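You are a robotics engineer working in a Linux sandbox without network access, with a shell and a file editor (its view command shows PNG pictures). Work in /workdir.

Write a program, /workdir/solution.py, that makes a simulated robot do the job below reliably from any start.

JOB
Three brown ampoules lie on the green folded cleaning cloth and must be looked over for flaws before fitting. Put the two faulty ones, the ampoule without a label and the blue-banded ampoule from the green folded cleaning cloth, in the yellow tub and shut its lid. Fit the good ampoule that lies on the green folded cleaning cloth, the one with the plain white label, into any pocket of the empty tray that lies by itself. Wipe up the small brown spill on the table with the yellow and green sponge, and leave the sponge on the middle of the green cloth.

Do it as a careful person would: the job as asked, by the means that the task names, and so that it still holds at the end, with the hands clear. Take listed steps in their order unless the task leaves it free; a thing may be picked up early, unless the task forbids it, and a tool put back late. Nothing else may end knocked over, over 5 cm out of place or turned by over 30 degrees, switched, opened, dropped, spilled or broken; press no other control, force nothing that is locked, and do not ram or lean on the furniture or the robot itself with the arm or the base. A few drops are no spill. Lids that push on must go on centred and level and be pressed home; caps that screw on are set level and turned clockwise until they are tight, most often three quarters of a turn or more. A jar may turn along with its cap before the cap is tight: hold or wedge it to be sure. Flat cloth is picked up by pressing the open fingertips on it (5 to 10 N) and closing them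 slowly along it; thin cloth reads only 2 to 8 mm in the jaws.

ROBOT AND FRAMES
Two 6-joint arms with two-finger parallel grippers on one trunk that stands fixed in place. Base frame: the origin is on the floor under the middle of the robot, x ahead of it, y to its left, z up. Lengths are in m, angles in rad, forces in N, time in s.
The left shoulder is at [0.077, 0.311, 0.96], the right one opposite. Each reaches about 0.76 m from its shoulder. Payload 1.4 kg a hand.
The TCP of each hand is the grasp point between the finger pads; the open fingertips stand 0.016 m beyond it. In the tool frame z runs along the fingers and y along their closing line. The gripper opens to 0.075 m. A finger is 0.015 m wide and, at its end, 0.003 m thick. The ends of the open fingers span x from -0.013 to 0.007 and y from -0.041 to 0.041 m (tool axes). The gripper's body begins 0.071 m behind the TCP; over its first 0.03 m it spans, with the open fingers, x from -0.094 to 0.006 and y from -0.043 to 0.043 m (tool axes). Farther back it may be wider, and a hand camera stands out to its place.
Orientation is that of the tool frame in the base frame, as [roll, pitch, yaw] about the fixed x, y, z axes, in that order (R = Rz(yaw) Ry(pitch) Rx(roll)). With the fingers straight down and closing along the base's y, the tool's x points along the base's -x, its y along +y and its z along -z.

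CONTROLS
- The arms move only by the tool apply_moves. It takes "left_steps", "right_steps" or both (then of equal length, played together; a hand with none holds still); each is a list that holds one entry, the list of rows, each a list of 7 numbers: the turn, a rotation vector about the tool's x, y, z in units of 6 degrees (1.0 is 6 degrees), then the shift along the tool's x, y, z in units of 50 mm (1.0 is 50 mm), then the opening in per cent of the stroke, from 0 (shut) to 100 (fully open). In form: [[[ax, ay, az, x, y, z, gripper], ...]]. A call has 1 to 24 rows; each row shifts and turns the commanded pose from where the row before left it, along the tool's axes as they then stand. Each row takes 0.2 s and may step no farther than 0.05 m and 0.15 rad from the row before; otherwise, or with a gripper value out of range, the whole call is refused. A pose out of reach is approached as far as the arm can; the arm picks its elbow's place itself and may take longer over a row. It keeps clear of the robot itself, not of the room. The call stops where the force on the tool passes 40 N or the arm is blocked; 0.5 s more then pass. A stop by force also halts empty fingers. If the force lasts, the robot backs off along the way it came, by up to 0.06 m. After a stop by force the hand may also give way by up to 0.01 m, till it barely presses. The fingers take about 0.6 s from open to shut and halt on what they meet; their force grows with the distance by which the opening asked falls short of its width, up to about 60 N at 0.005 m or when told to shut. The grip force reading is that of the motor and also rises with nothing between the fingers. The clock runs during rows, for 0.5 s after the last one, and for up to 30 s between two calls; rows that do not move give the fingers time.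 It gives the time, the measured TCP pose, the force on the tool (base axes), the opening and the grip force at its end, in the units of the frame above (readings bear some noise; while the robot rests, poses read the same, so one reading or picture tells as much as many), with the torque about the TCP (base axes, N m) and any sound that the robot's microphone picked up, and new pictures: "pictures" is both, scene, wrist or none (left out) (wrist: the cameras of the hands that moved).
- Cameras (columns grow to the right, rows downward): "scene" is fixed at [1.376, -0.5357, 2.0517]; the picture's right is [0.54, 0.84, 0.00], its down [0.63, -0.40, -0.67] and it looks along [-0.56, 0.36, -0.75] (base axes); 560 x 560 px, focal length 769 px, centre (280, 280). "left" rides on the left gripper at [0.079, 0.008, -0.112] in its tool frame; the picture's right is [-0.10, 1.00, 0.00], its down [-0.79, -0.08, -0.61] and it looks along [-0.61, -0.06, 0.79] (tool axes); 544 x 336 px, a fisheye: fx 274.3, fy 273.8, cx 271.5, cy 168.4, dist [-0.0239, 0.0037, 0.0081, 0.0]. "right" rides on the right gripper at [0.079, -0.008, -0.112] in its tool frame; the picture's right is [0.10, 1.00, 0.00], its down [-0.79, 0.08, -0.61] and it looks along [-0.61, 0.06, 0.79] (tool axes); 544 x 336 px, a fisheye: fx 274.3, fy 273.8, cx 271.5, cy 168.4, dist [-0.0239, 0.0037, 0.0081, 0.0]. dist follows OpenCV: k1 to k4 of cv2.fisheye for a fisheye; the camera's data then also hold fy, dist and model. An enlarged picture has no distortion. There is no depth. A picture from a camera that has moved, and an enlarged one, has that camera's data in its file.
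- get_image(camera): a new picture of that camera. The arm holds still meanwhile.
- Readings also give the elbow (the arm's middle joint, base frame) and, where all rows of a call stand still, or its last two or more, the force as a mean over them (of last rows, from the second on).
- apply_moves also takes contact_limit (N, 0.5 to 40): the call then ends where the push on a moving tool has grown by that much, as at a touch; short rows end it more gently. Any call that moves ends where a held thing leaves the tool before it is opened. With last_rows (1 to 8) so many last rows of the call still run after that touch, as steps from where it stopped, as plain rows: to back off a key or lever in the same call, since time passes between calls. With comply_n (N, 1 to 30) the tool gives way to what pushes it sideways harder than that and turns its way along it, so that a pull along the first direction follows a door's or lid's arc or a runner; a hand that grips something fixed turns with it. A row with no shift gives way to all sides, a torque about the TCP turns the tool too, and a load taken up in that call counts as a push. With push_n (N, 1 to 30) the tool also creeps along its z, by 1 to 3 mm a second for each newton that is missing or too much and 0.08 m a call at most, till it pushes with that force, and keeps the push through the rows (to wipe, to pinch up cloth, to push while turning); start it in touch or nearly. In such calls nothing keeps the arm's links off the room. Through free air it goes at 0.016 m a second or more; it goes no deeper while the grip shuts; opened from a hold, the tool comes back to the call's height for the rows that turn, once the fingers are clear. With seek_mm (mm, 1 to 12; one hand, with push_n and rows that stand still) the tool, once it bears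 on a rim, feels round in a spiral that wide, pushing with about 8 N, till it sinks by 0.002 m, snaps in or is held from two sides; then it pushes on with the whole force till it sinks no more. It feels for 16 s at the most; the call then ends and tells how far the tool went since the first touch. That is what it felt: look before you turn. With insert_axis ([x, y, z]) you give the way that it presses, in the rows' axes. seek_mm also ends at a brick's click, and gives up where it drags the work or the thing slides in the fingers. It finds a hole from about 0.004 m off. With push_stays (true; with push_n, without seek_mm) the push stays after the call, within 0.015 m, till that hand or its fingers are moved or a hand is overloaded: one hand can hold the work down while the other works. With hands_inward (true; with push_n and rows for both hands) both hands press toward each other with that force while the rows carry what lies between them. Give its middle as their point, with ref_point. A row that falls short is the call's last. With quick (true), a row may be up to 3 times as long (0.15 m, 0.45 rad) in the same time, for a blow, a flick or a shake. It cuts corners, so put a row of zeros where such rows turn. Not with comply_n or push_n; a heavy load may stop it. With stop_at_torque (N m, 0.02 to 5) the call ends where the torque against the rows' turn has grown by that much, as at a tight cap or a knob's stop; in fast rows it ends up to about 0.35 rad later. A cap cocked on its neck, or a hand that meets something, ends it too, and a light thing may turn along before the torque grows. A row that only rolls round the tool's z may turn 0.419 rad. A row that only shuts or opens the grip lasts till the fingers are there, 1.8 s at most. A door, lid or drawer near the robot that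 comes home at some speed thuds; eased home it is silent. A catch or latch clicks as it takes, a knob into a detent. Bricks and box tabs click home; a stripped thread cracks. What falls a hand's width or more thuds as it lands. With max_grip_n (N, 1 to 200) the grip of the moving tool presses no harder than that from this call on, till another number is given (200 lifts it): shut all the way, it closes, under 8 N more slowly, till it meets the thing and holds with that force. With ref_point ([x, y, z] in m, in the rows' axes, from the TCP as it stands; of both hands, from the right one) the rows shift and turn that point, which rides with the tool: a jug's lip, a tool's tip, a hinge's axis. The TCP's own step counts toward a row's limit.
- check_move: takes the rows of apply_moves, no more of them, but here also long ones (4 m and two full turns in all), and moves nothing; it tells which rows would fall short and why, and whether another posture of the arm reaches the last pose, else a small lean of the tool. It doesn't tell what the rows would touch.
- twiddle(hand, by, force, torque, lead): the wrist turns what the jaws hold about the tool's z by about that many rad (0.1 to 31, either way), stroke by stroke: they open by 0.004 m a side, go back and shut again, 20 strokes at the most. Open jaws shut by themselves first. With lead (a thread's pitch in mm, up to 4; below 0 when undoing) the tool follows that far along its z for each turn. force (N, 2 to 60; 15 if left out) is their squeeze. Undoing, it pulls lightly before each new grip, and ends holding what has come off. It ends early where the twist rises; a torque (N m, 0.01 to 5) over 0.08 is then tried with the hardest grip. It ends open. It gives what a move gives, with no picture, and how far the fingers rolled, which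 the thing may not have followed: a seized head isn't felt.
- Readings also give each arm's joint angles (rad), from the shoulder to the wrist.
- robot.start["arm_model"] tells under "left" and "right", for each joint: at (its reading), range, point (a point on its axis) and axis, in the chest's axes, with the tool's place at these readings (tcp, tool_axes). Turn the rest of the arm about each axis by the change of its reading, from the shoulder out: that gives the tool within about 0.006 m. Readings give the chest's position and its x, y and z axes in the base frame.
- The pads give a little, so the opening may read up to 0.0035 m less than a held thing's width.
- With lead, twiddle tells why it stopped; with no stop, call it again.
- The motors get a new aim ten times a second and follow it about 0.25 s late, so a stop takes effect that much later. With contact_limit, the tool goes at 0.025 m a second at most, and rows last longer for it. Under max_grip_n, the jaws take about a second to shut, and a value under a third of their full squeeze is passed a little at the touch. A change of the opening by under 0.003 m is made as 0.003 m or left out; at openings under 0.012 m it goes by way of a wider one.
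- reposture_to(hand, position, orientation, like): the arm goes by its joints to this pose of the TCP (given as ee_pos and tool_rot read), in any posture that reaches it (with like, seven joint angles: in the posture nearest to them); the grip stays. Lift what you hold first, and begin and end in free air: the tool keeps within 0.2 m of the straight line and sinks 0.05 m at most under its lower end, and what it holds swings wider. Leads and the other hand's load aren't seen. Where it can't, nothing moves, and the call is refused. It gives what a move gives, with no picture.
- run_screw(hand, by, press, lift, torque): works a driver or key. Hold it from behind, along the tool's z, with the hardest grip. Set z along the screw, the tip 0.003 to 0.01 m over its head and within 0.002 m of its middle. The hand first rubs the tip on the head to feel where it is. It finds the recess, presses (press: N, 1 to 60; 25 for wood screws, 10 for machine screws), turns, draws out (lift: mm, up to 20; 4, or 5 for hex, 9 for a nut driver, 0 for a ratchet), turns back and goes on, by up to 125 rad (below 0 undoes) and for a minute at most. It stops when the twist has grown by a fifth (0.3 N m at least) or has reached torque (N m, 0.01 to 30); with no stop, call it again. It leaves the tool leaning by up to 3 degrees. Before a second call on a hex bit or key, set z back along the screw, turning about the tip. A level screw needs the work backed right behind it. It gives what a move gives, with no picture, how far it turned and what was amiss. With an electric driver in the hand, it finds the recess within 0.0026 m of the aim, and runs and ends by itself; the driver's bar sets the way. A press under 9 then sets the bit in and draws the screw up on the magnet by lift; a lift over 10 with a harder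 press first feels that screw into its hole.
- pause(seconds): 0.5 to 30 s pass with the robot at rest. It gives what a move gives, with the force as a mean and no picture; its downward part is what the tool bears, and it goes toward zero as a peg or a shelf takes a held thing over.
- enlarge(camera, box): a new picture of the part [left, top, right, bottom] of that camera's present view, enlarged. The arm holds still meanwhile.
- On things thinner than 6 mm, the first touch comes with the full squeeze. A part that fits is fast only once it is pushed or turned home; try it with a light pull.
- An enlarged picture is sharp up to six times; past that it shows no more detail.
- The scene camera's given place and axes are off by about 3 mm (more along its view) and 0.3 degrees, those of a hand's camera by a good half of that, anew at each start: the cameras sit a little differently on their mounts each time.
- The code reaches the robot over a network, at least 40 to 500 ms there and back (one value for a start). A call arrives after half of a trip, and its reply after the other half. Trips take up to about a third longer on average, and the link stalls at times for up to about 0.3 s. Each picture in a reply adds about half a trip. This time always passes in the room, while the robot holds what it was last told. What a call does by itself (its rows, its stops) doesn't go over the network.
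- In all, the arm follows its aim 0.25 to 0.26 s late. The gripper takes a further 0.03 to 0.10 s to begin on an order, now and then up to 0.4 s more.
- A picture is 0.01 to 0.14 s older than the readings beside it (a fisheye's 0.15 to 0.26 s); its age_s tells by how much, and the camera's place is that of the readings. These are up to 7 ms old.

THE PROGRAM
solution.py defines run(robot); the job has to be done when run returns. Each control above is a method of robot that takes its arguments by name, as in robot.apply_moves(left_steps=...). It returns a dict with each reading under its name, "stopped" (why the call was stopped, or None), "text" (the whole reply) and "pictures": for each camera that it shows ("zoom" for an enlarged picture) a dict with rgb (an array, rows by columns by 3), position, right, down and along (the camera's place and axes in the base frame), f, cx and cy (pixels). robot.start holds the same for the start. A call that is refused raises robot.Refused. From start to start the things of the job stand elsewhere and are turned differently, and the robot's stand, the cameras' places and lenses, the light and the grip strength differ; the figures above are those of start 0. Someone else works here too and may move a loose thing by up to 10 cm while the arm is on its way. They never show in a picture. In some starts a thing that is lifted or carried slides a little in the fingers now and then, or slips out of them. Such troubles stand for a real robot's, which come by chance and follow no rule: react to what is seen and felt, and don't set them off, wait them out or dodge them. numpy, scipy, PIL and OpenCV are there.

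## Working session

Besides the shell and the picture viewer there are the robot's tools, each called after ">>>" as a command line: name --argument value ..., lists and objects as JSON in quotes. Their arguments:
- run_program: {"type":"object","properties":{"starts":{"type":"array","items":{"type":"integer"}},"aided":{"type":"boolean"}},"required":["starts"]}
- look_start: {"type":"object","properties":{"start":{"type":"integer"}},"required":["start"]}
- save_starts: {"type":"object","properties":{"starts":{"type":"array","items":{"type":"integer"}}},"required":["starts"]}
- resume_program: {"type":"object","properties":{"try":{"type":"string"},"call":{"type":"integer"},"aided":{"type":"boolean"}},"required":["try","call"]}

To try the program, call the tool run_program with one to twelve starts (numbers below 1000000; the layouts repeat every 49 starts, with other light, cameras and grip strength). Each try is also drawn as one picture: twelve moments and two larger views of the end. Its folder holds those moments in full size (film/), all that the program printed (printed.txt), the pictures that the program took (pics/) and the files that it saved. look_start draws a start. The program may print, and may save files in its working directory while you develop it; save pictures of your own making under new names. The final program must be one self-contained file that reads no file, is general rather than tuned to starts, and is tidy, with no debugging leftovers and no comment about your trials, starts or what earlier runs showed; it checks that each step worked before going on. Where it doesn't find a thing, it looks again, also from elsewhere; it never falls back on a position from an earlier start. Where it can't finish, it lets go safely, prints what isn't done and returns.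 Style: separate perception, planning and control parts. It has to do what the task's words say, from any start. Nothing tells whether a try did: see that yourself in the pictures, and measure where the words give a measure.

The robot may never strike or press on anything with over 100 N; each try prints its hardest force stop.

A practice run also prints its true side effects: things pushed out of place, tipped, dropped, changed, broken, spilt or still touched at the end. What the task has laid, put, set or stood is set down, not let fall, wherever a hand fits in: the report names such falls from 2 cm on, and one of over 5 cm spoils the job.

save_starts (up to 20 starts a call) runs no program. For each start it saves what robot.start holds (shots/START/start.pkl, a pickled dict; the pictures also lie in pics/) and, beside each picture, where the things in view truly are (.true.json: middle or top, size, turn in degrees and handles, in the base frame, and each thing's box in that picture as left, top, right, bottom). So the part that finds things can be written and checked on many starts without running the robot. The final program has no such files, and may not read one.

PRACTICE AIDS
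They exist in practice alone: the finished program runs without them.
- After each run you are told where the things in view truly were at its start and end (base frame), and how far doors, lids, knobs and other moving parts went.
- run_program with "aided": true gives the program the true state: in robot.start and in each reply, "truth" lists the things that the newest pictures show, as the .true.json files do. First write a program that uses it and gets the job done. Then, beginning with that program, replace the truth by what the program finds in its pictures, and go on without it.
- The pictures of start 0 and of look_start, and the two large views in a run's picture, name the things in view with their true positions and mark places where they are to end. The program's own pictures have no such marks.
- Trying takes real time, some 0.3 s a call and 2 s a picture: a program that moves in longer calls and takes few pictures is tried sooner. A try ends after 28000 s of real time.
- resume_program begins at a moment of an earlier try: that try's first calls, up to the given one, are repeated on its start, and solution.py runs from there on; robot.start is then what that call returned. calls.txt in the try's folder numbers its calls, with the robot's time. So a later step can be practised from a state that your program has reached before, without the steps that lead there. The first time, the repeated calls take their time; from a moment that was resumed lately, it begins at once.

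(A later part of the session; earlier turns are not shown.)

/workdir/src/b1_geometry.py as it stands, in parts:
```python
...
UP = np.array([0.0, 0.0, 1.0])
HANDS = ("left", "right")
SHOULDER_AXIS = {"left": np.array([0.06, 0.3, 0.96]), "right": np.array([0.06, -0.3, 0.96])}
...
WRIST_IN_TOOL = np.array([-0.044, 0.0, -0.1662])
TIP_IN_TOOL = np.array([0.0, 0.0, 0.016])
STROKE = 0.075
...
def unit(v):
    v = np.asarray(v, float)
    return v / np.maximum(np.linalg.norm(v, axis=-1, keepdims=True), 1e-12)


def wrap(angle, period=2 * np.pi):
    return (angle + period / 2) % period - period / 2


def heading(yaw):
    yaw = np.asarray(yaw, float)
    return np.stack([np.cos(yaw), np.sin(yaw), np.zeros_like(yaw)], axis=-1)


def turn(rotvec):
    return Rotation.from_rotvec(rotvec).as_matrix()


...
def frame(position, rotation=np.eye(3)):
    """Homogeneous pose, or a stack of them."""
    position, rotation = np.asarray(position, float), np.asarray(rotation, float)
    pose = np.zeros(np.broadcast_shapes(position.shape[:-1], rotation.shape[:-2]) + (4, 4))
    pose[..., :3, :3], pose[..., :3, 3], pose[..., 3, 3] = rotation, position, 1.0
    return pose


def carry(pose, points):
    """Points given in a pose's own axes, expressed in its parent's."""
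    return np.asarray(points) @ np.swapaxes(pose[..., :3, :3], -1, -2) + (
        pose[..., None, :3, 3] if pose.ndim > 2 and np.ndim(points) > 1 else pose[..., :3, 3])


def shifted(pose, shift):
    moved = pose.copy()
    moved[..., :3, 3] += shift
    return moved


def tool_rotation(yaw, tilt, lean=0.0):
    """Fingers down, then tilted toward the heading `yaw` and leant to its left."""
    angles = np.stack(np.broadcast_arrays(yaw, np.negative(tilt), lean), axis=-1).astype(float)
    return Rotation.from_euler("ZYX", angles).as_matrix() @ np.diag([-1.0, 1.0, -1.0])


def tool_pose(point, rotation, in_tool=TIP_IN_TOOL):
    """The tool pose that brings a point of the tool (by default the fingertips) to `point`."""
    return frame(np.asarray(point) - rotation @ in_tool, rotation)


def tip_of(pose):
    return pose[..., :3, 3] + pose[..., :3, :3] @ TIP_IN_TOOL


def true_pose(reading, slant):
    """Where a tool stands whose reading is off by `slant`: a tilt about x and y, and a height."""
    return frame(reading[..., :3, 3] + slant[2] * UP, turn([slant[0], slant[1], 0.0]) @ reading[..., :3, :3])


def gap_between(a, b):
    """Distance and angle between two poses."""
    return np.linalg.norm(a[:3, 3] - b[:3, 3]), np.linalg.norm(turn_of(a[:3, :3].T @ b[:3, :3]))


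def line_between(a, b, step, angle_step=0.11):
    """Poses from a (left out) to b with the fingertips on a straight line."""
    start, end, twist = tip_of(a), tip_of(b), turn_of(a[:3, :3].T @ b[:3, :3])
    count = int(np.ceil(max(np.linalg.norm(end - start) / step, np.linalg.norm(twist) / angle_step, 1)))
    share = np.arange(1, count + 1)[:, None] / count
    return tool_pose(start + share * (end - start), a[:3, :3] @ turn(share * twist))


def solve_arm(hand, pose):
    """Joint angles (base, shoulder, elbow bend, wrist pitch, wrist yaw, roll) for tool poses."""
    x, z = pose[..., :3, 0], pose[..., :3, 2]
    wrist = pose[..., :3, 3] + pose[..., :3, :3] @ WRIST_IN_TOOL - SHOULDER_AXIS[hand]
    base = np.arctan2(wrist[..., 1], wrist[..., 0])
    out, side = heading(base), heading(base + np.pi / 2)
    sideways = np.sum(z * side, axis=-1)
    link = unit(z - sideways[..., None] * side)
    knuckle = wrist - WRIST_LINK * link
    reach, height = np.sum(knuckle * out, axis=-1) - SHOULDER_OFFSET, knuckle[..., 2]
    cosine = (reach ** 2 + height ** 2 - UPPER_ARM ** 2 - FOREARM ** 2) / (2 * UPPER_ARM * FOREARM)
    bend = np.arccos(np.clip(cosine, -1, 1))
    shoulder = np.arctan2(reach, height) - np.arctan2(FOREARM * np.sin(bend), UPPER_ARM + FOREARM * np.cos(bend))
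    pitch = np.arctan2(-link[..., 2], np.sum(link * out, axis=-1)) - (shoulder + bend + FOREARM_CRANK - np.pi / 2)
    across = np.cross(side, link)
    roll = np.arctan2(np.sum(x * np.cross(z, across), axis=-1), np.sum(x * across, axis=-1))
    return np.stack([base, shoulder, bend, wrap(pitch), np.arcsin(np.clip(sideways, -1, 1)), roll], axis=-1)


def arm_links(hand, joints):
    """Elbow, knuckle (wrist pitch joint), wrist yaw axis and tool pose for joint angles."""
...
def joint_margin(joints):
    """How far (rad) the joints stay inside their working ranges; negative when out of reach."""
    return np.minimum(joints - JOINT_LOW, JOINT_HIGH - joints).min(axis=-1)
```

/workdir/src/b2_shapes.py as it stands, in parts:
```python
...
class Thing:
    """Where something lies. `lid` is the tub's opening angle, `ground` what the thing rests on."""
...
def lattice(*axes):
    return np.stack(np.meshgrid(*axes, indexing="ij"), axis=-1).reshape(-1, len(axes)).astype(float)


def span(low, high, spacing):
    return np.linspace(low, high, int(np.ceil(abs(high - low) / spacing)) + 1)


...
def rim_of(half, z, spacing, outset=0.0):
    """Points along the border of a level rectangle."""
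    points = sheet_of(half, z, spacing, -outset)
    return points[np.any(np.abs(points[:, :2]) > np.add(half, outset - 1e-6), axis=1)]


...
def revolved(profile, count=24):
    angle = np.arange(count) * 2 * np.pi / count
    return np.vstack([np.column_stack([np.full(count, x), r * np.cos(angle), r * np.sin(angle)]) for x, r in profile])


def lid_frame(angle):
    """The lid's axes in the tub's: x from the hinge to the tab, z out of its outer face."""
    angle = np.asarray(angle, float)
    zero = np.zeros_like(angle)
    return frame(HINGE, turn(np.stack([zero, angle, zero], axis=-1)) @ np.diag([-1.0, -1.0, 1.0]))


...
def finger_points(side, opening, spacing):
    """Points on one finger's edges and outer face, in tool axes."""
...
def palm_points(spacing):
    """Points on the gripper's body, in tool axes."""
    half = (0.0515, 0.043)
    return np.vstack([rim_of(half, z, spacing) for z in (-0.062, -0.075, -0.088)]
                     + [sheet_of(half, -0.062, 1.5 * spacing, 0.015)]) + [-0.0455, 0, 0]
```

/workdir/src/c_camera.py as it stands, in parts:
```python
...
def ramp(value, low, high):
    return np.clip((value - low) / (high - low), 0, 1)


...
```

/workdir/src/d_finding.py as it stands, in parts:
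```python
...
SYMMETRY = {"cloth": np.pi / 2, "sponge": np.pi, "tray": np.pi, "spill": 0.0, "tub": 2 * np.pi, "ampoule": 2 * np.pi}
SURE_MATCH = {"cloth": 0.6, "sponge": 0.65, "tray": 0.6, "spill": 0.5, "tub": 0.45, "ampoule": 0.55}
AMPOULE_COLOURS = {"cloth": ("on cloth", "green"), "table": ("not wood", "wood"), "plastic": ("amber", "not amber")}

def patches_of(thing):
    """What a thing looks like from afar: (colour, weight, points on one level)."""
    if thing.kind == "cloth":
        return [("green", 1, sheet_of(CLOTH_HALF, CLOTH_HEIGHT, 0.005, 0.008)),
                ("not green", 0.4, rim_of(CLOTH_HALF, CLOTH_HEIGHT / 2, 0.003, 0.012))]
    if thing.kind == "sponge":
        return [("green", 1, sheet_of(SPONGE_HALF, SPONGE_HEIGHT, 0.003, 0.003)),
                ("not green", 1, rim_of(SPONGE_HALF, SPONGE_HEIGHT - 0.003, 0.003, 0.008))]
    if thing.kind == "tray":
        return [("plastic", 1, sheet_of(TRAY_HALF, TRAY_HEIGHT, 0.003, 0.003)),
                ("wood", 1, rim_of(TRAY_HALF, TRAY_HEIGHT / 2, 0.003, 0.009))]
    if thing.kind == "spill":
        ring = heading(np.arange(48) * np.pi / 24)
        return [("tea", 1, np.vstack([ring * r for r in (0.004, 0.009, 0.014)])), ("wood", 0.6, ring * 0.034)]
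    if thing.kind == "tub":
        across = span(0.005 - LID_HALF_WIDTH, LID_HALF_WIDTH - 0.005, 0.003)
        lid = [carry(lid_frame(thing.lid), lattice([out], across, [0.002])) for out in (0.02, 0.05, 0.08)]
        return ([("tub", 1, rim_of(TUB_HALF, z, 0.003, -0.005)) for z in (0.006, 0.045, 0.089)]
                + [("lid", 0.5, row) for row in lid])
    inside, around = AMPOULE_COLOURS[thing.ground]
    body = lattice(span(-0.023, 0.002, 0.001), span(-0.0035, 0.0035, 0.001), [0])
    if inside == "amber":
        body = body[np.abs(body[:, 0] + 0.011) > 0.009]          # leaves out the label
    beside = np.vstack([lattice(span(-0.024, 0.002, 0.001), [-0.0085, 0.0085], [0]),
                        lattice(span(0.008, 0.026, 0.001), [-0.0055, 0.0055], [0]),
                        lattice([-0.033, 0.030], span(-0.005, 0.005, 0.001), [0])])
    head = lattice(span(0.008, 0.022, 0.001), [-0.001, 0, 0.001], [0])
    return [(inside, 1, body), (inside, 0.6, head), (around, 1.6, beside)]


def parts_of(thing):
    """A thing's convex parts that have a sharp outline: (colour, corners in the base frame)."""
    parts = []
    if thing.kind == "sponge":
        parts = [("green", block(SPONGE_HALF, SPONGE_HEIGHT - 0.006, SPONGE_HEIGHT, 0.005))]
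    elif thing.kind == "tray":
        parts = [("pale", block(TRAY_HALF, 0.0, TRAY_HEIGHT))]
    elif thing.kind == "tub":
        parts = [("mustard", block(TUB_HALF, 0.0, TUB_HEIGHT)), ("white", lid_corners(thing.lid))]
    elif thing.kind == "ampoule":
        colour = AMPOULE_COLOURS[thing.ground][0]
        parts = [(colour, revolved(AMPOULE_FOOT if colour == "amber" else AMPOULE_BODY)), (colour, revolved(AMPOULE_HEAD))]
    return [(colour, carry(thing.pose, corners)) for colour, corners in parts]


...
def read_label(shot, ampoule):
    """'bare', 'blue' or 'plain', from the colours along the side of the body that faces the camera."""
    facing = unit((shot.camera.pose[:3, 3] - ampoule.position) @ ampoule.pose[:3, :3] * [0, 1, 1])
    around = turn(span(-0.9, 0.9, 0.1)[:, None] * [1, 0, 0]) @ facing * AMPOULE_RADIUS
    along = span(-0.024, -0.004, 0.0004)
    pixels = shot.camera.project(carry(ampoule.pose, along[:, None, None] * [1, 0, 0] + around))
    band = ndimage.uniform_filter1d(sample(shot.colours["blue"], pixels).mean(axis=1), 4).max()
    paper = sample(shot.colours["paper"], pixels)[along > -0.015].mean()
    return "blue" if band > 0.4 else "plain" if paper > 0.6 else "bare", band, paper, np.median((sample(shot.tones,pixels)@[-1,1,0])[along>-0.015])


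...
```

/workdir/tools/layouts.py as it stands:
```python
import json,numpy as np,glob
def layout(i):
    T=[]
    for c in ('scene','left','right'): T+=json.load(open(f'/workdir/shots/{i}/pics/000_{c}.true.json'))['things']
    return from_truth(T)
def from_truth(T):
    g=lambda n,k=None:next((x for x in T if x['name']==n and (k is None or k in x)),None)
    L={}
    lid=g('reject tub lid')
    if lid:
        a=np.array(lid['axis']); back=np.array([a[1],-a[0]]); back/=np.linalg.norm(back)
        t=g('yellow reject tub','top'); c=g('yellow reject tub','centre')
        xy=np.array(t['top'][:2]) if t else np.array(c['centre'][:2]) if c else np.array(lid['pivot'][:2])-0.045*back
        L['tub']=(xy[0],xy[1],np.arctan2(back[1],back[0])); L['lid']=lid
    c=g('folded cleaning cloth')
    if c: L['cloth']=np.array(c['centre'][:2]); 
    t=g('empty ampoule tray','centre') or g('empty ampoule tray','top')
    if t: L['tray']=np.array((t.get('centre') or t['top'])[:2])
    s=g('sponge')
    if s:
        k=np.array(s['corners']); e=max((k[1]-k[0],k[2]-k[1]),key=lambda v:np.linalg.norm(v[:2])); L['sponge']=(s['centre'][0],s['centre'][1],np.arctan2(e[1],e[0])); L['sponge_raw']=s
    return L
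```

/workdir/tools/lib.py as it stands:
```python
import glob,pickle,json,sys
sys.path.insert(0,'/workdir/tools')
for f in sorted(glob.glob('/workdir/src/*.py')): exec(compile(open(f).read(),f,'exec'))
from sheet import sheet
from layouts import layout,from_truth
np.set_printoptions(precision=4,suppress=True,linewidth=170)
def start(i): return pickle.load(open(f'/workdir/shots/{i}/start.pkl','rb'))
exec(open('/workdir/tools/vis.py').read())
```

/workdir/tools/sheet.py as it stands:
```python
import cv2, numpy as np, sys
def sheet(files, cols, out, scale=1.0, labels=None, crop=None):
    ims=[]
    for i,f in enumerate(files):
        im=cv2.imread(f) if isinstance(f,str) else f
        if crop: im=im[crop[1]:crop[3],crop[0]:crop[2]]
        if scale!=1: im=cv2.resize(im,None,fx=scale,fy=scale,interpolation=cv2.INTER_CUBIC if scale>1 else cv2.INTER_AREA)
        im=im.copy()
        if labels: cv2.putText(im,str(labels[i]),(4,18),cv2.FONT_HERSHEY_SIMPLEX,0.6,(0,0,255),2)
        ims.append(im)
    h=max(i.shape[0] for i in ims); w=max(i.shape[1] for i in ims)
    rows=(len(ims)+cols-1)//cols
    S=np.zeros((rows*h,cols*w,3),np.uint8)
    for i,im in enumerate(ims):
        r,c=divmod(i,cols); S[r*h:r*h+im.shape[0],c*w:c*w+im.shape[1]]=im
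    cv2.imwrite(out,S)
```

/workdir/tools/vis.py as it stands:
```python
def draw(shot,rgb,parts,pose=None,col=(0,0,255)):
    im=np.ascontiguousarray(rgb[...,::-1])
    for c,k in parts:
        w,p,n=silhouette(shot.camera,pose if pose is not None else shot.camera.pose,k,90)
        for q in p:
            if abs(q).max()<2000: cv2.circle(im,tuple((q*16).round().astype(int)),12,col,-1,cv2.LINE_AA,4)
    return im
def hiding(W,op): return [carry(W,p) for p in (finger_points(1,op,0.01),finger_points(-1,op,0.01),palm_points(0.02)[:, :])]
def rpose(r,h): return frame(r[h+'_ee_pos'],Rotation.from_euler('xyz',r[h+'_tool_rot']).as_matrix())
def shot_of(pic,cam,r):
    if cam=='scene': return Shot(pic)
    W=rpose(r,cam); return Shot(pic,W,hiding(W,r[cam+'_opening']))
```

```bash
cd /workdir && python3 - <<'E'
s=open('src/d_finding.py').read()
s=s.replace('''AMPOULE_COLOURS = {"cloth": ("on cloth", "green"), "table": ("not wood", "wood"), "plastic": ("amber", "not amber")}''','''AMPOULE_COLOURS = {"cloth": ("on cloth", "green", "not green"),      # ground: inside, around, within the outline
                   "table": ("not wood", "wood", "not wood"), "plastic": ("amber", "not amber", "amber")}''')
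s=s.replace("inside, around = AMPOULE_COLOURS[thing.ground]","inside, around, _ = AMPOULE_COLOURS[thing.ground]").replace("AMPOULE_COLOURS[thing.ground][0]","AMPOULE_COLOURS[thing.ground][2]")
a=s.index('    return "blue" if band'); b=s.index('\n',a)
s=s[:a]+'    return "blue" if band > 0.4 else "plain" if paper > 0.45 else "bare"'+s[b:]
open('src/d_finding.py','w').write(s)
s=open('src/b1_geometry.py').read()
s=s.replace('''def solve_arm(hand, pose):''','''def bearing(hand, point):
    """The heading in which an arm reaches out to a point."""
    return np.arctan2(*(point - SHOULDER_AXIS[hand])[1::-1])


def solve_arm(hand, pose):''')
open('src/b1_geometry.py','w').write(s)
E
cat > src/e_planning.py <<'E'


# =============================================================================
# Planning: reach, clearance and routes
# =============================================================================

JAWS = {"ampoule": 0.028, "sponge": STROKE}        # opening for the approach
TUB_JAWS = 0.019
HOVER = 0.055
ROOMY = 0.032                                      # clearance kept on the way between places
SEAT_SLOPE, SEAT_DEPTH = np.radians(16), 0.0025    # an ampoule goes into its pocket foot first
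WIPE_STROKE = 0.03


@dataclass(frozen=True)
class Plan:
    """Key poses of an action. `held` is the pose, in the tool's axes, that a grasped thing will have."""
    cost: float = np.inf
    poses: np.ndarray = None
    held: np.ndarray = None

    def __bool__(self):
        return bool(np.isfinite(self.cost))


def boxes_of(thing):
    """A thing as boxes: (pose, half sizes)."""
    def box(half, low, high, x=0.0, y=0.0, parent=np.eye(4)):
        return thing.pose @ parent @ frame([x, y, (low + high) / 2]), np.array([*half, (high - low) / 2])

    if thing.kind == "tub":
        (x, y), wall, lid = TUB_HALF, TUB_WALL / 2, lid_frame(thing.lid)
        return ([box((wall, y), 0, TUB_HEIGHT, x=side * (x - wall)) for side in (1, -1)]
                + [box((x, wall), 0, TUB_HEIGHT, y=side * (y - wall)) for side in (1, -1)]
                + [box((length / 2, half_width), 0, LID_THICKNESS, x=length / 2, parent=lid)
                   for length, half_width in ((LID_LENGTH, LID_HALF_WIDTH), (TAB_LENGTH, TAB_HALF_WIDTH))])
    sizes = {"cloth": (CLOTH_HALF, 0, CLOTH_HEIGHT), "sponge": (SPONGE_HALF, 0, SPONGE_HEIGHT),
             "tray": (TRAY_HALF, 0, TRAY_HEIGHT), "ampoule": ((0.025, AMPOULE_RADIUS), -AMPOULE_RADIUS, AMPOULE_RADIUS)}
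    return [box(*sizes[thing.kind])] if thing.kind in sizes else []


def skin_of(kind):
    """Points on a thing that can be carried, in its own axes."""
    if kind == "sponge":
        return np.vstack([rim_of(SPONGE_HALF, z, 0.015) for z in (0, SPONGE_HEIGHT)])
    return revolved([(-0.025, 0.005), (-0.012, 0.005), (0.0, 0.005), (0.012, 0.003), (0.025, 0.002)], 4)


def hull_of(opening, kind=None, held=None):
    """The hand and its load as rows of x, y, z (tool axes), radius, and 1 for the parts that do the touching."""
    def balls(points, radius, front=0):
        points = np.asarray(points, float)
        doubt = 0.05 * np.linalg.norm(points - TIP_IN_TOOL, axis=1) * (1 - front)     # the tilt is never exact
        return np.column_stack([points, radius + doubt, np.full(len(points), front)])

    rows = [balls(finger_points(side, opening, 0.01), 0.0, 1) for side in (1, -1)]
    rows += [balls(palm_points(0.025), 0.002), balls(lattice([-0.044], [0], [-0.11, -0.14, -0.166]), 0.031),
             balls(lattice([-0.086], [-0.02, 0.02], [-0.098]), 0.014),
             balls(lattice(span(-0.01, 0.06, 0.018), [0], [-0.117]), 0.014), balls([[0.085, 0, -0.12]], 0.024)]
    if kind:
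        rows.append(balls(carry(held, skin_of(kind)), 0.0, 1))
    return np.vstack(rows)


class Planner:
    """Plans for one arm, among the things as they are known."""

    FURNITURE = [("table", frame([0.72, 0.0, TABLE_Z - 0.1]), np.array([0.48, 1.0, 0.1])),
                 ("shelf", frame([0.03, 0.0, 0.895]), np.array([0.13, 0.5, 0.025]))]
    CLUTTER = 0.012         # extra height above the table for all but the fingers and their load

    def __init__(self, hand, slant, things):
        self.hand, self.slant, self.things = hand, slant, things
        self.boxes = self.FURNITURE + [(name, *box) for name, thing in things.items() for box in boxes_of(thing)]

    def joints(self, poses):
        return solve_arm(self.hand, true_pose(poses, -self.slant))

    def strain(self, poses):
        """A cost for nearing the joints' limits; infinite out of reach."""
        margin = joint_margin(self.joints(poses))
        return np.where(margin < 0, np.inf, 12 * np.maximum(0.3 - margin, 0) ** 2)

    def gaps(self, points):
        """For each box, its name and the points' signed distances from it."""
        points = points.astype(np.float32)
        for name, pose, half in self.boxes:
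            axes = pose[:3, :3].astype(np.float32)
            x, y, z = (np.abs(points @ axes[:, k] - float(pose[:3, 3] @ axes[:, k])) - float(half[k]) for k in range(3))
            outside = np.sqrt(np.maximum(x, 0) ** 2 + np.maximum(y, 0) ** 2 + np.maximum(z, 0) ** 2)
            yield name, outside + np.minimum(np.maximum(np.maximum(x, y), z), 0)

    def clearance(self, poses, hull, touching=()):
        """The arm's least distance from anything; fingers and load may meet what `touching` names."""
        flat = poses.reshape(-1, 4, 4)
        elbow, knuckle, across, _ = arm_links(self.hand, solve_arm(self.hand, flat))
        arm = np.stack([knuckle, 0.7 * knuckle + 0.3 * elbow, carry(flat, WRIST_IN_TOOL) - 0.055 * across], axis=1)
        radius, front = np.append(hull[:, 3], [0.05, 0.045, 0.045]), np.append(hull[:, 4], [0, 0, 0])
        least = np.full(len(flat), np.inf)
        for name, gap in self.gaps(np.concatenate([carry(flat, hull[:, :3]), arm], axis=1)):
            allowance = radius + self.CLUTTER * (1 - front) * (name == "table") - front * (name in touching)
            least = np.minimum(least, (gap - allowance.astype(np.float32)).min(axis=1))
        return least.reshape(poses.shape[:-2])

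    def cheapest(self, poses, costs, hull, wanted, touching=(), least=0.004):
        """Of candidates (each a row of key poses), the index and the full cost of the best."""
        costs = costs + self.strain(poses).max(axis=1)
        chosen, best = 0, np.inf
        for batch in np.array_split(np.argsort(costs), len(costs) // 40 + 1):
            if costs[batch[0]] >= best:
                break
            gap = self.clearance(poses[batch], hull, touching).min(axis=1)
            total = costs[batch] + np.where(gap < least, np.inf, 4 * np.maximum(1 - gap / wanted, 0) ** 2)
            if total.min() < best:
                chosen, best = batch[total.argmin()], total.min()
        return chosen, best

    def best_of(self, poses, *demands, **options):
        chosen, cost = self.cheapest(poses, *demands, **options)
        return Plan(cost, poses[chosen])

    def sweep(self, start, goal, step):
        """Poses from start (left out) to goal with every joint turning evenly."""
        first, last = self.joints(start), self.joints(goal)
        distance, angle = gap_between(start, goal)
        count = int(np.ceil(max(1.15 * distance / step, angle / 0.11, np.abs(last - first).max() / 0.13, 1)))
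        joints = first + np.arange(1, count + 1)[:, None] / count * (last - first)
        return true_pose(arm_links(self.hand, joints)[3], self.slant)

    def route(self, start, goal, hull, step):
        """The shortest way that draws out, swings over and goes in with room to spare; None if there is none."""
        def ways_out(pose):
            ways = [shifted(pose, rise * UP - back * pose[:3, 2])
                    for rise in (0, 0.025, 0.055, 0.1, 0.15, 0.2) for back in (0, 0.035, 0.08)]
            return [pose] + [way for way in ways[1:] if np.isfinite(self.strain(way))]

        def length(corners):
            return np.linalg.norm(np.diff(tip_of(np.array([start, *corners, goal])), axis=0), axis=1) @ [1.2, 1, 1.2]

        end_gaps = self.clearance(np.array([start, goal]), hull)
        best, least_lack = None, 0.7 * ROOMY
        for out, over in sorted(((a, b) for a in ways_out(start) for b in ways_out(goal)), key=length):
            path = np.concatenate([line_between(start, out, step)[:None if out is not start else 0],
                                   self.sweep(out, over, step),
                                   line_between(over, goal, step)[:None if over is not goal else 0]])
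            dense = np.concatenate([path, (path + np.concatenate([[start], path[:-1]])) / 2])
            away = np.linalg.norm(tip_of(dense)[:, None] - tip_of(np.array([start, goal])), axis=-1)
            gap = self.clearance(dense, hull)
            lack = np.max(np.minimum(ROOMY, (end_gaps + 0.25 * away).min(axis=1)) - gap)
            if lack < least_lack and gap.min() > min(0.004, end_gaps.min() - 0.002):
                best, least_lack = path, lack
                if lack < 0.002:
                    break
        return best


# =============================================================================
# Planning: the poses for each action
# =============================================================================

def raised(poses, *heights):
    """For each pose, a row of key poses at these heights above it."""
    return np.stack([shifted(poses, np.multiply.outer(height, UP)) for height in heights], axis=-3)


def plan_view(planner, point, distance, hull, target=None, yaw=None):
    """A pose from which the hand's camera looks down on a point, past the fingers and past other things."""
    ahead = bearing(planner.hand, point)
    turns, tilts, scales = lattice(np.radians(np.arange(-90, 91, 15)), np.radians(np.arange(-5, 56, 6)), [1, 1.25]).T
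    lens, aim = np.array([0.079, 0, -0.112]), np.array([-0.42, 0, 0.91])
    rotations = tool_rotation(ahead + turns, tilts)
    poses = frame(point - np.einsum("nij,nj->ni", rotations, lens + distance * scales[:, None] * aim), rotations)
    sight = point + np.linspace(0.1, 0.8, 12)[:, None, None] * (carry(poses, lens) - point)
    hidden = sum(ramp(-gap.min(axis=0), -0.035, 0) for name, gap in planner.gaps(sight) if name == "tub" != target)
    costs = 2 * np.abs(tilts - 0.1) + np.abs(wrap(ahead + turns - (ahead if yaw is None else yaw))) + scales + hidden
    return planner.best_of(poses[:, None], costs, hull, 0.045, least=0.02)


def grasp_choices(thing):
    """Ways to grip a thing: tool poses, the thing's pose in the hand once the jaws have aligned it, and costs."""
    if thing.kind == "ampoule":
        flip, twist, tilt, lean, along = lattice([0, 180], span(-30, 30, 10), span(6, 42, 6), [-8, 0, 8], [-0.005]).T
        height, costs = -AMPOULE_RADIUS, np.abs(tilt - 12) / 25 + (twist / 18) ** 2 + (lean / 8) ** 2
    else:
        flip, twist, tilt, lean, along = lattice([0, 180], span(-12, 12, 6), span(0, 48, 6), span(-16, 16, 4),
                                                 span(-0.02, 0.02, 0.01)).T
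        height = 0.011 + STROKE / 2 * np.abs(np.sin(np.radians(lean))) * 0.5
        costs = np.abs(tilt - 18) / 30 + (twist / 9) ** 2 + (lean / 9) ** 2 + (along / 0.018) ** 2
    flip, twist, tilt, lean = np.radians([flip, twist, tilt, lean])
    points = carry(thing.pose, np.stack(np.broadcast_arrays(along, 0.0, height), axis=-1))
    aligned = tool_pose(points, tool_rotation(thing.yaw + flip, tilt))
    return tool_pose(points, tool_rotation(thing.yaw + flip + twist, tilt, lean)), np.linalg.inv(aligned) @ thing.pose, costs


def plan_grasp(planner, name, purpose):
    """The grasp that is best together with what follows; `purpose(planner, held)` is the cost of that."""
    thing = planner.things[name]
    poses, helds, costs = grasp_choices(thing)
    keys, hull = raised(poses, HOVER, HOVER / 2, 0), hull_of(JAWS[thing.kind])
    touching = ("table", "cloth", name) + ("tray", "tub") * (thing.ground == "plastic")
    later = Planner(planner.hand, planner.slant, {key: other for key, other in planner.things.items() if key != name})
    floor = costs + planner.strain(keys).max(axis=1)
    rough = np.column_stack([helds[:, 0, 0] / 0.02, helds[:, 2, 0] / 0.02, helds[:, 0, 3] / 0.006]).round()
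    groups = np.unique(rough, axis=0, return_inverse=True)[1].ravel()
    best = Plan()
    for group in sorted(set(groups), key=lambda g: floor[groups == g].min()):
        members = np.flatnonzero(groups == group)
        if floor[members].min() >= best.cost - 0.2:
            break
        chosen, cost = planner.cheapest(keys[members], costs[members], hull, 0.015, touching)
        if cost < best.cost:
            held = helds[members[chosen]]
            best = min(best, Plan(cost + purpose(later, held), keys[members[chosen]], held), key=lambda plan: plan.cost)
    return best


def plan_tub_release(planner, held):
    """Poses above the tub and as deep inside it as the hand fits with its ampoule."""
    tub, hull = planner.things["tub"], hull_of(TUB_JAWS, "ampoule", held)
    turns, tilts, leans, depths = lattice(np.radians(span(-75, 75, 15)), np.radians(span(0, 80, 10)),
                                          np.radians([-20, 0, 20]), span(-0.015, 0.069, 0.012)).T
    rotations = tool_rotation(bearing(planner.hand, tub.position) + turns - tub.yaw, tilts, leans)
    points = (hull[:, :3] - TIP_IN_TOOL) @ np.swapaxes(rotations, 1, 2)
    inside = (points[..., 2] - depths[:, None] < 0.008) & (hull[:, 4] > 0)
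    inside[:, -len(skin_of("ampoule")):] = True
    room = np.subtract(TUB_HALF, TUB_WALL)
    low = -room - np.where(inside[..., None], points[..., :2], np.inf).min(axis=1)
    high = room - np.where(inside[..., None], points[..., :2], -np.inf).max(axis=1)
    spare, middle = (high - low) / 2, (high + low) / 2
    toward = unit((SHOULDER_AXIS[planner.hand] - tub.position) @ tub.pose[:3, :2])
    places = np.concatenate([middle + share * np.maximum(spare - 0.012, 0) * np.clip(2 * toward, -1, 1) for share in (0, 1)])
    rotations, depths, lowest = (np.concatenate([values] * 2) for values in (rotations, depths, points[..., 2][:, hull[:, 4] > 0].min(axis=1)))
    poses = tub.pose @ tool_pose(np.column_stack([places, TUB_HEIGHT - depths]), rotations)
    fall = TUB_HEIGHT - depths + lowest - TUB_WALL
    costs = np.tile(np.where(spare.min(axis=1) < 0.008, np.inf, np.abs(leans) + 0.3 * np.abs(turns)), 2)
    costs = costs + np.maximum(fall - 0.02, 0) / 0.025 + np.where(fall < 0.01, np.inf, 0) + np.repeat([0, 0.3], len(turns))
    rise = np.maximum(depths - lowest + 0.022, 0)
    return planner.best_of(raised(poses, rise, rise / 2, 0 * rise), costs, hull, 0.014)


def plan_lid_push(planner, goal):
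    """Shut fingertips that come in behind the lid and lead it round its hinge to the angle `goal`."""
    tub, hull = planner.things["tub"], hull_of(0.0)
    yaws, tilts, leans = lattice(np.radians(span(-100, 100, 12.5)), np.radians(span(0, 80, 10)), np.radians(span(-60, 60, 20))).T
    rotations = tool_rotation(bearing(planner.hand, tub.position) + yaws, tilts, leans)
    index, out, aside = lattice(np.arange(len(yaws)), [0.054, 0.068], [-0.034, -0.017, 0, 0.017, 0.034]).T
    index, fingers = index.astype(int), hull[hull[:, 4] > 0, :3] - TIP_IN_TOOL

    def pushing(angle, chosen, gap=0.0):
        """Poses that just touch the lid at an angle, and how far the touch is from being square."""
        lid = tub.pose @ lid_frame(angle)
        x, y, z = np.moveaxis(fingers @ np.swapaxes(rotations[index[chosen]], 1, 2) @ lid[:3, :3], -1, 0)
        on_lid = (x + out[chosen, None] < TAB_LENGTH) & (np.abs(y + aside[chosen, None]) < LID_HALF_WIDTH + 0.004)
        on_lid &= (x + out[chosen, None] < LID_LENGTH + 0.004) | (np.abs(y + aside[chosen, None]) < TAB_HALF_WIDTH + 0.008)
        lead = np.where(on_lid, -z, 0)
        tips = np.column_stack([out[chosen], aside[chosen], LID_THICKNESS + lead.max(axis=1) + gap])
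        return tool_pose(carry(lid, tips), rotations[index[chosen]]), (lead / (np.hypot(x, y) + 0.012)).max(axis=1)

    usable = np.flatnonzero(np.isfinite(planner.strain(
        tool_pose(carry(tub.pose @ lid_frame(tub.lid), np.column_stack([out, aside, 0 * out])), rotations[index]))))
    if not len(usable):
        return Plan()
    behind = pushing(tub.lid, usable, 0.018)[0]
    arc, slips = zip(*(pushing(angle, usable) for angle in np.linspace(tub.lid, goal, 4)))
    poses = np.stack([shifted(behind, -0.045 * behind[:, :3, 2]), behind, *arc], axis=1)
    costs = 6 * np.max(slips, axis=0) ** 2 + (aside[usable] / 0.04) ** 2 + (0.068 - out[usable]) / 0.03
    costs += (0.4 * np.abs(yaws) + 0.5 * np.abs(leans) + (1.5 if goal == 0 else 0.3) * tilts)[index[usable]]
    swung = Planner(planner.hand, planner.slant, {**planner.things, "tub": replace(tub, lid=0.0)})
    order = np.argsort(costs + planner.strain(poses).max(axis=1))[:600]
    entry = planner.clearance(poses[order, :2], hull).min(axis=1)
    costs = costs[order] + np.where(entry < 0.008, np.inf, 4 * np.maximum(1 - entry / 0.016, 0) ** 2)
    chosen, cost = swung.cheapest(poses[order, 2:5], costs + planner.strain(poses[order]).max(axis=1), hull, 0.015)
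    best = usable[order[chosen:chosen + 1]]
    arc = [pushing(angle, best)[0][0] for angle in span(tub.lid, goal, 0.12)]
    return Plan(cost, np.array([*poses[order[chosen], :2], *arc]))


def seat_pose(tray, pocket, along=0.0, slope=SEAT_SLOPE):
    """An ampoule that slopes down into a pocket with its foot just inside."""
    height = TRAY_HEIGHT - SEAT_DEPTH + 0.0239 * np.sin(slope) + 0.005 * np.cos(slope)
    return tray.pose @ frame([along, pocket, height], turn([0, -slope, 0]))


def choose_pocket(planner, held):
    """The pocket that the arm serves most easily, and the cost of that."""
    if held[0, 0] > 0:                      # the foot has to point at the camera
        return None, np.inf
    poses = np.array([seat_pose(planner.things["tray"], pocket) for pocket in POCKETS]) @ np.linalg.inv(held)
    chosen, cost = planner.cheapest(raised(poses, 0.03, 0), (POCKETS / 0.06) ** 2, hull_of(0.016, "ampoule", held),
                                    0.02, ("table", "tray"))
    return POCKETS[chosen], cost


def plan_wipe(planner, held):
    """Poses above the spill, on it, and at both ends of a stroke across it."""
    spill, turns = planner.things["spill"], np.radians(span(-105, 105, 15))
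    yaws = bearing(planner.hand, spill.position) + turns + np.pi * (held[0, 0] > 0)
    poses = frame(spill.position, turn(yaws[:, None] * UP)) @ np.linalg.inv(held)
    strokes = WIPE_STROKE * heading(yaws + np.pi / 2)
    keys = np.stack([shifted(poses, 0.035 * UP), poses, shifted(poses, strokes), shifted(poses, -strokes)], axis=1)
    return planner.best_of(keys, 0.4 * np.abs(turns), hull_of(0.04, "sponge", held), 0.025, ("table",))


def plan_laying(planner, kind, held, places, yaw=None):
    """Poses above and at the first-rate one of `places` (rows of x, y, z, cost), the thing turned near `yaw`."""
    index, yaws, slopes = lattice(np.arange(len(places)), np.radians(np.arange(0, 360, 15)), np.radians([-10, -5, 0, 5, 10])).T
    places = np.asarray(places)[index.astype(int)]
    rotations = turn(yaws[:, None] * UP) @ turn(slopes[:, None] * [0, 1, 0])
    lift = 0.04 * np.abs(slopes) if kind == "sponge" else AMPOULE_RADIUS + 0.02 * np.abs(slopes)
    poses = frame(places[:, :3] + lift[:, None] * UP, rotations) @ np.linalg.inv(held)
    costs = places[:, 3] + 6 * np.abs(slopes) + 0.3 * np.abs(planner.joints(poses)[:, 5])
    if yaw is not None:
        costs += 2 * np.abs(wrap(yaws - yaw, SYMMETRY[kind]))
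    return planner.best_of(raised(poses, 0.035, 0), costs, hull_of(JAWS[kind], kind, held), 0.02, ("table", "cloth"))
E
cat > /tmp/p.py <<'E'
import sys; sys.path.insert(0,'/workdir/tools')
from lib import *
import time
def world(i):
    L=layout(i); P=lambda p,z=TABLE_Z:np.array([p[0],p[1],z])
    T=dict(cloth=Thing('cloth',P(L['cloth'])),tray=Thing('tray',P(L['tray'])),spill=Thing('spill',P(L['tray']+[0,-0.17])),
      sponge=Thing('sponge',P(L['sponge']),L['sponge'][2]),tub=Thing('tub',P(L['tub']),L['tub'][2],np.radians(120)))
    for n,y in(('plain',-0.055),('blue',0),('bare',0.05)): T[n]=Thing('ampoule',P(L['cloth']+[0.006,y],0.7452),ground='cloth')
    return T
def tilt(p): return round(np.degrees(np.arccos(-p[2,2])))
def both(T,f):
    r=[(f(Planner(h,np.zeros(3),T)),h) for h in HANDS]; return min(r,key=lambda a:a[0].cost)
if __name__=='__main__':
  for i in eval(sys.argv[1]):
    T=world(i); line=f'{i:2d}'; t0=time.time()
    g,h=both(T,lambda p:plan_grasp(p,'bare',lambda p,held:plan_tub_release(p,held).cost))
    if g:
        r=plan_tub_release(Planner(h,np.zeros(3),T),g.held); line+=f' tub {h[0]} {g.cost:4.1f} t{tilt(r.poses[-1]):2d} fall {(r.poses[-1]@g.held)[2,3]-0.728:.3f}'
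    else: line+=' tub NONE'+' '*18
    line+=f' {time.time()-t0:.0f}s'; t0=time.time()
    for a,b in((120,60),(60,0)):
        T['tub']=replace(T['tub'],lid=np.radians(a)); g,h=both(T,lambda p:plan_lid_push(p,np.radians(b)))
        line+=f' |lid {h[0]} {g.cost:4.1f} t{tilt(g.poses[0]):2d}' if g else ' |lid NONE      '
    line+=f' {time.time()-t0:.0f}s'; t0=time.time()
    T['tub']=replace(T['tub'],lid=0.); del T['bare'],T['blue']
    g,h=both(T,lambda p:plan_grasp(p,'plain',lambda p,held:choose_pocket(p,held)[1]))
    line+=f' |tray {h[0]} {g.cost:4.1f} t{tilt(g.poses[0]):2d}' if g else ' |tray NONE'
    del T['plain']; pl=[[*T['cloth'].position[:2],0.74,0]]
    g,h=both(T,lambda p:plan_grasp(p,'sponge',lambda p,held:plan_wipe(p,held).cost+plan_laying(p,'sponge',held,pl).cost))
    line+=f' |sponge {h[0]} {g.cost:4.1f} t{tilt(g.poses[0]):2d}' if g else ' |sponge NONE'
    print(line,f'{time.time()-t0:.0f}s',flush=True)
E
export OMP_NUM_THREADS=1; python3 /tmp/p.py "range(0,49,2)" > /tmp/o1 2>&1 & python3 /tmp/p.py "range(1,49,2)" > /tmp/o2 2>&1; wait; sort -n /tmp/o1 /tmp/o2
```

```text
 0 tub l  1.8 t50 fall 0.073 1s |lid r  0.8 t44 |lid r  0.9 t60 1s |tray l  0.0 t12 |sponge r  3.5 t31 1s
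 1 tub l  1.8 t40 fall 0.073 1s |lid r  3.1 t71 |lid r  0.7 t20 1s |tray l  0.0 t12 |sponge r  0.7 t36 0s
 2 tub l  1.7 t50 fall 0.073 1s |lid l  1.4 t82 |lid r  0.9 t20 1s |tray l  0.0 t12 |sponge r  0.7 t30 0s
 3 tub l  1.7 t40 fall 0.061 1s |lid r  0.8 t41 |lid r  0.7 t20 1s |tray l  0.1 t12 |sponge r  0.0 t18 0s
 4 tub l  1.4 t10 fall 0.047 1s |lid l  2.3 t75 |lid l  0.7 t20 1s |tray l  0.2 t12 |sponge r  0.6 t36 0s
 5 tub l  1.8 t40 fall 0.073 1s |lid r  0.7 t41 |lid r  0.6 t20 1s |tray l  0.3 t18 |sponge r  0.7 t30 0s
 6 tub r  4.9 t40 fall 0.059 1s |lid l  0.9 t80 |lid r  1.1 t60 1s |tray l  0.0 t12 |sponge r  0.7 t30 0s
 7 tub l  1.7 t50 fall 0.073 1s |lid r  0.8 t40 |lid r  0.7 t40 1s |tray l  0.0 t12 |sponge r  1.2 t36 0s
 8 tub l  3.7 t70 fall 0.097 1s |lid l  0.9 t80 |lid r  1.0 t60 1s |tray l  0.0 t12 |sponge r  0.7 t30 0s
 9 tub l  2.1 t50 fall 0.085 1s |lid r  4.0 t80 |lid r  1.7 t40 1s |tray l  0.1 t12 |sponge r  0.4 t24 0s
10 tub r  3.2 t30 fall 0.058 1s |lid l  0.8 t80 |lid r  0.9 t40 1s |tray l  0.0 t12 |sponge r  0.2 t24 0s
11 tub l  2.1 t50 fall 0.085 1s |lid r  1.6 t81 |lid r  2.3 t60 0s |tray l  0.0 t12 |sponge r  2.8 t37 1s
12 tub l  1.3 t30 fall 0.060 0s |lid l  1.0 t61 |lid l  1.1 t28 1s |tray l  0.0 t12 |sponge r  1.2 t36 0s
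13 tub l  1.8 t50 fall 0.073 1s |lid l  4.0 t85 |lid r  1.6 t40 0s |tray l  0.1 t12 |sponge r  0.4 t24 0s
14 tub l  1.7 t50 fall 0.073 1s |lid r  0.8 t41 |lid r  0.6 t10 1s |tray l  0.1 t12 |sponge r  0.4 t24 0s
15 tub l  1.6 t40 fall 0.061 1s |lid l  1.1 t61 |lid r  1.1 t22 1s |tray l  0.0 t12 |sponge r  0.7 t30 0s
16 tub l  2.0 t40 fall 0.073 1s |lid r  1.8 t81 |lid r  1.6 t36 1s |tray l  0.1 t12 |sponge r  0.6 t36 0s
17 tub l  1.6 t30 fall 0.060 1s |lid l  1.7 t82 |lid l  1.5 t28 1s |tray l  0.1 t12 |sponge r  0.4 t24 0s
18 tub l  1.4 t30 fall 0.060 1s |lid r  0.9 t41 |lid r  0.9 t40 1s |tray l  0.0 t12 |sponge r  3.2 t37 0s
19 tub NONE                   1s |lid l  0.9 t80 |lid r  1.4 t60 0s |tray l  0.0 t12 |sponge r  2.0 t36 0s
20 tub l  2.4 t70 fall 0.097 1s |lid r  1.2 t75 |lid r  1.5 t60 0s |tray l  0.0 t12 |sponge r  1.0 t36 0s
21 tub l  3.4 t60 fall 0.097 1s |lid r  0.9 t80 |lid r  0.9 t40 1s |tray l  0.0 t12 |sponge r  1.1 t36 0s
22 tub l  2.1 t50 fall 0.085 1s |lid r  2.9 t76 |lid r  0.8 t20 1s |tray l  0.0 t12 |sponge r  0.2 t24 0s
23 tub l  1.8 t40 fall 0.073 1s |lid l  2.9 t85 |lid r  1.6 t40 1s |tray l  0.1 t12 |sponge r  0.4 t24 0s
24 tub l  2.3 t70 fall 0.097 1s |lid r  2.5 t80 |lid r  1.8 t44 0s |tray l  0.0 t12 |sponge r  0.6 t30 0s
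25 tub l  2.0 t60 fall 0.085 1s |lid r  0.9 t80 |lid r  1.0 t60 1s |tray l  0.0 t12 |sponge r  2.8 t37 0s
26 tub l  2.1 t50 fall 0.085 1s |lid r  3.1 t80 |lid r  1.6 t28 1s |tray l  0.1 t12 |sponge r  0.6 t36 0s
27 tub l  1.7 t30 fall 0.060 1s |lid r  0.8 t40 |lid r  0.6 t20 1s |tray l  0.1 t12 |sponge r  0.6 t36 0s
28 tub l  3.5 t60 fall 0.097 1s |lid r  0.8 t40 |lid r  0.8 t40 1s |tray l  0.0 t12 |sponge r  1.4 t30 0s
29 tub l  1.6 t40 fall 0.061 1s |lid l  0.9 t48 |lid r  0.8 t20 1s |tray l  0.1 t12 |sponge r  0.4 t24 0s
30 tub l  2.2 t60 fall 0.085 1s |lid l  1.0 t44 |lid r  0.7 t20 1s |tray l  0.1 t12 |sponge r  0.7 t30 0s
31 tub l  2.1 t50 fall 0.085 1s |lid r  3.2 t80 |lid r  1.7 t40 0s |tray l  0.0 t12 |sponge r  0.7 t30 0s
32 tub l  1.5 t40 fall 0.061 1s |lid l  2.5 t85 |lid r  1.1 t20 1s |tray l  0.1 t12 |sponge r  0.6 t36 0s
33 tub l  2.0 t60 fall 0.085 1s |lid l  1.2 t71 |lid r  1.0 t20 1s |tray l  0.1 t12 |sponge r  0.0 t18 0s
34 tub r  2.7 t20 fall 0.057 1s |lid r  0.8 t40 |lid r  0.7 t40 1s |tray l  0.1 t12 |sponge r  0.0 t18 0s
35 tub l  1.9 t40 fall 0.073 1s |lid l  0.9 t60 |lid r  0.8 t20 1s |tray l  0.0 t12 |sponge r  0.7 t30 0s
36 tub l  2.1 t60 fall 0.085 1s |lid r  1.5 t82 |lid r  1.8 t44 0s |tray l  0.0 t12 |sponge r  1.0 t36 0s
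37 tub l  1.4 t30 fall 0.060 0s |lid r  0.9 t40 |lid r  0.8 t40 1s |tray l  0.0 t12 |sponge r  1.2 t36 0s
38 tub r  2.7 t20 fall 0.057 1s |lid r  1.0 t61 |lid r  1.0 t20 1s |tray l  0.0 t12 |sponge r  0.8 t18 0s
39 tub l  2.5 t60 fall 0.085 1s |lid r  0.9 t40 |lid r  0.8 t40 1s |tray l  0.1 t12 |sponge r  0.4 t24 0s
40 tub l  1.5 t40 fall 0.061 1s |lid l  0.9 t48 |lid r  0.9 t40 1s |tray l  0.0 t12 |sponge r  1.2 t36 0s
41 tub r  5.2 t40 fall 0.059 1s |lid l  0.7 t80 |lid r  0.9 t60 1s |tray l  0.0 t12 |sponge r  1.4 t30 0s
42 tub r  4.5 t50 fall 0.072 1s |lid l  0.9 t80 |lid r  1.1 t60 0s |tray l  0.0 t12 |sponge r  0.5 t30 0s
43 tub l  2.3 t60 fall 0.085 1s |lid r  0.9 t70 |lid r  0.9 t40 1s |tray l  0.0 t12 |sponge r  0.5 t30 0s
44 tub l  2.1 t50 fall 0.073 1s |lid l  1.0 t48 |lid l  1.0 t60 1s |tray l  0.0 t12 |sponge r  5.8 t44 0s
45 tub l  1.5 t30 fall 0.060 1s |lid l  0.8 t44 |lid r  0.8 t20 1s |tray l  0.1 t12 |sponge r  0.0 t18 0s
46 tub l  1.4 t30 fall 0.060 1s |lid l  1.3 t67 |lid r  0.9 t20 1s |tray l  0.1 t12 |sponge r  0.4 t24 0s
47 tub l  1.8 t40 fall 0.073 1s |lid l  3.2 t85 |lid r  1.7 t40 1s |tray l  0.1 t12 |sponge r  0.6 t36 0s
48 tub l  1.6 t50 fall 0.073 1s |lid r  1.1 t80 |lid r  1.1 t60 1s |tray l  0.0 t12 |sponge r  1.2 t36 0s
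```

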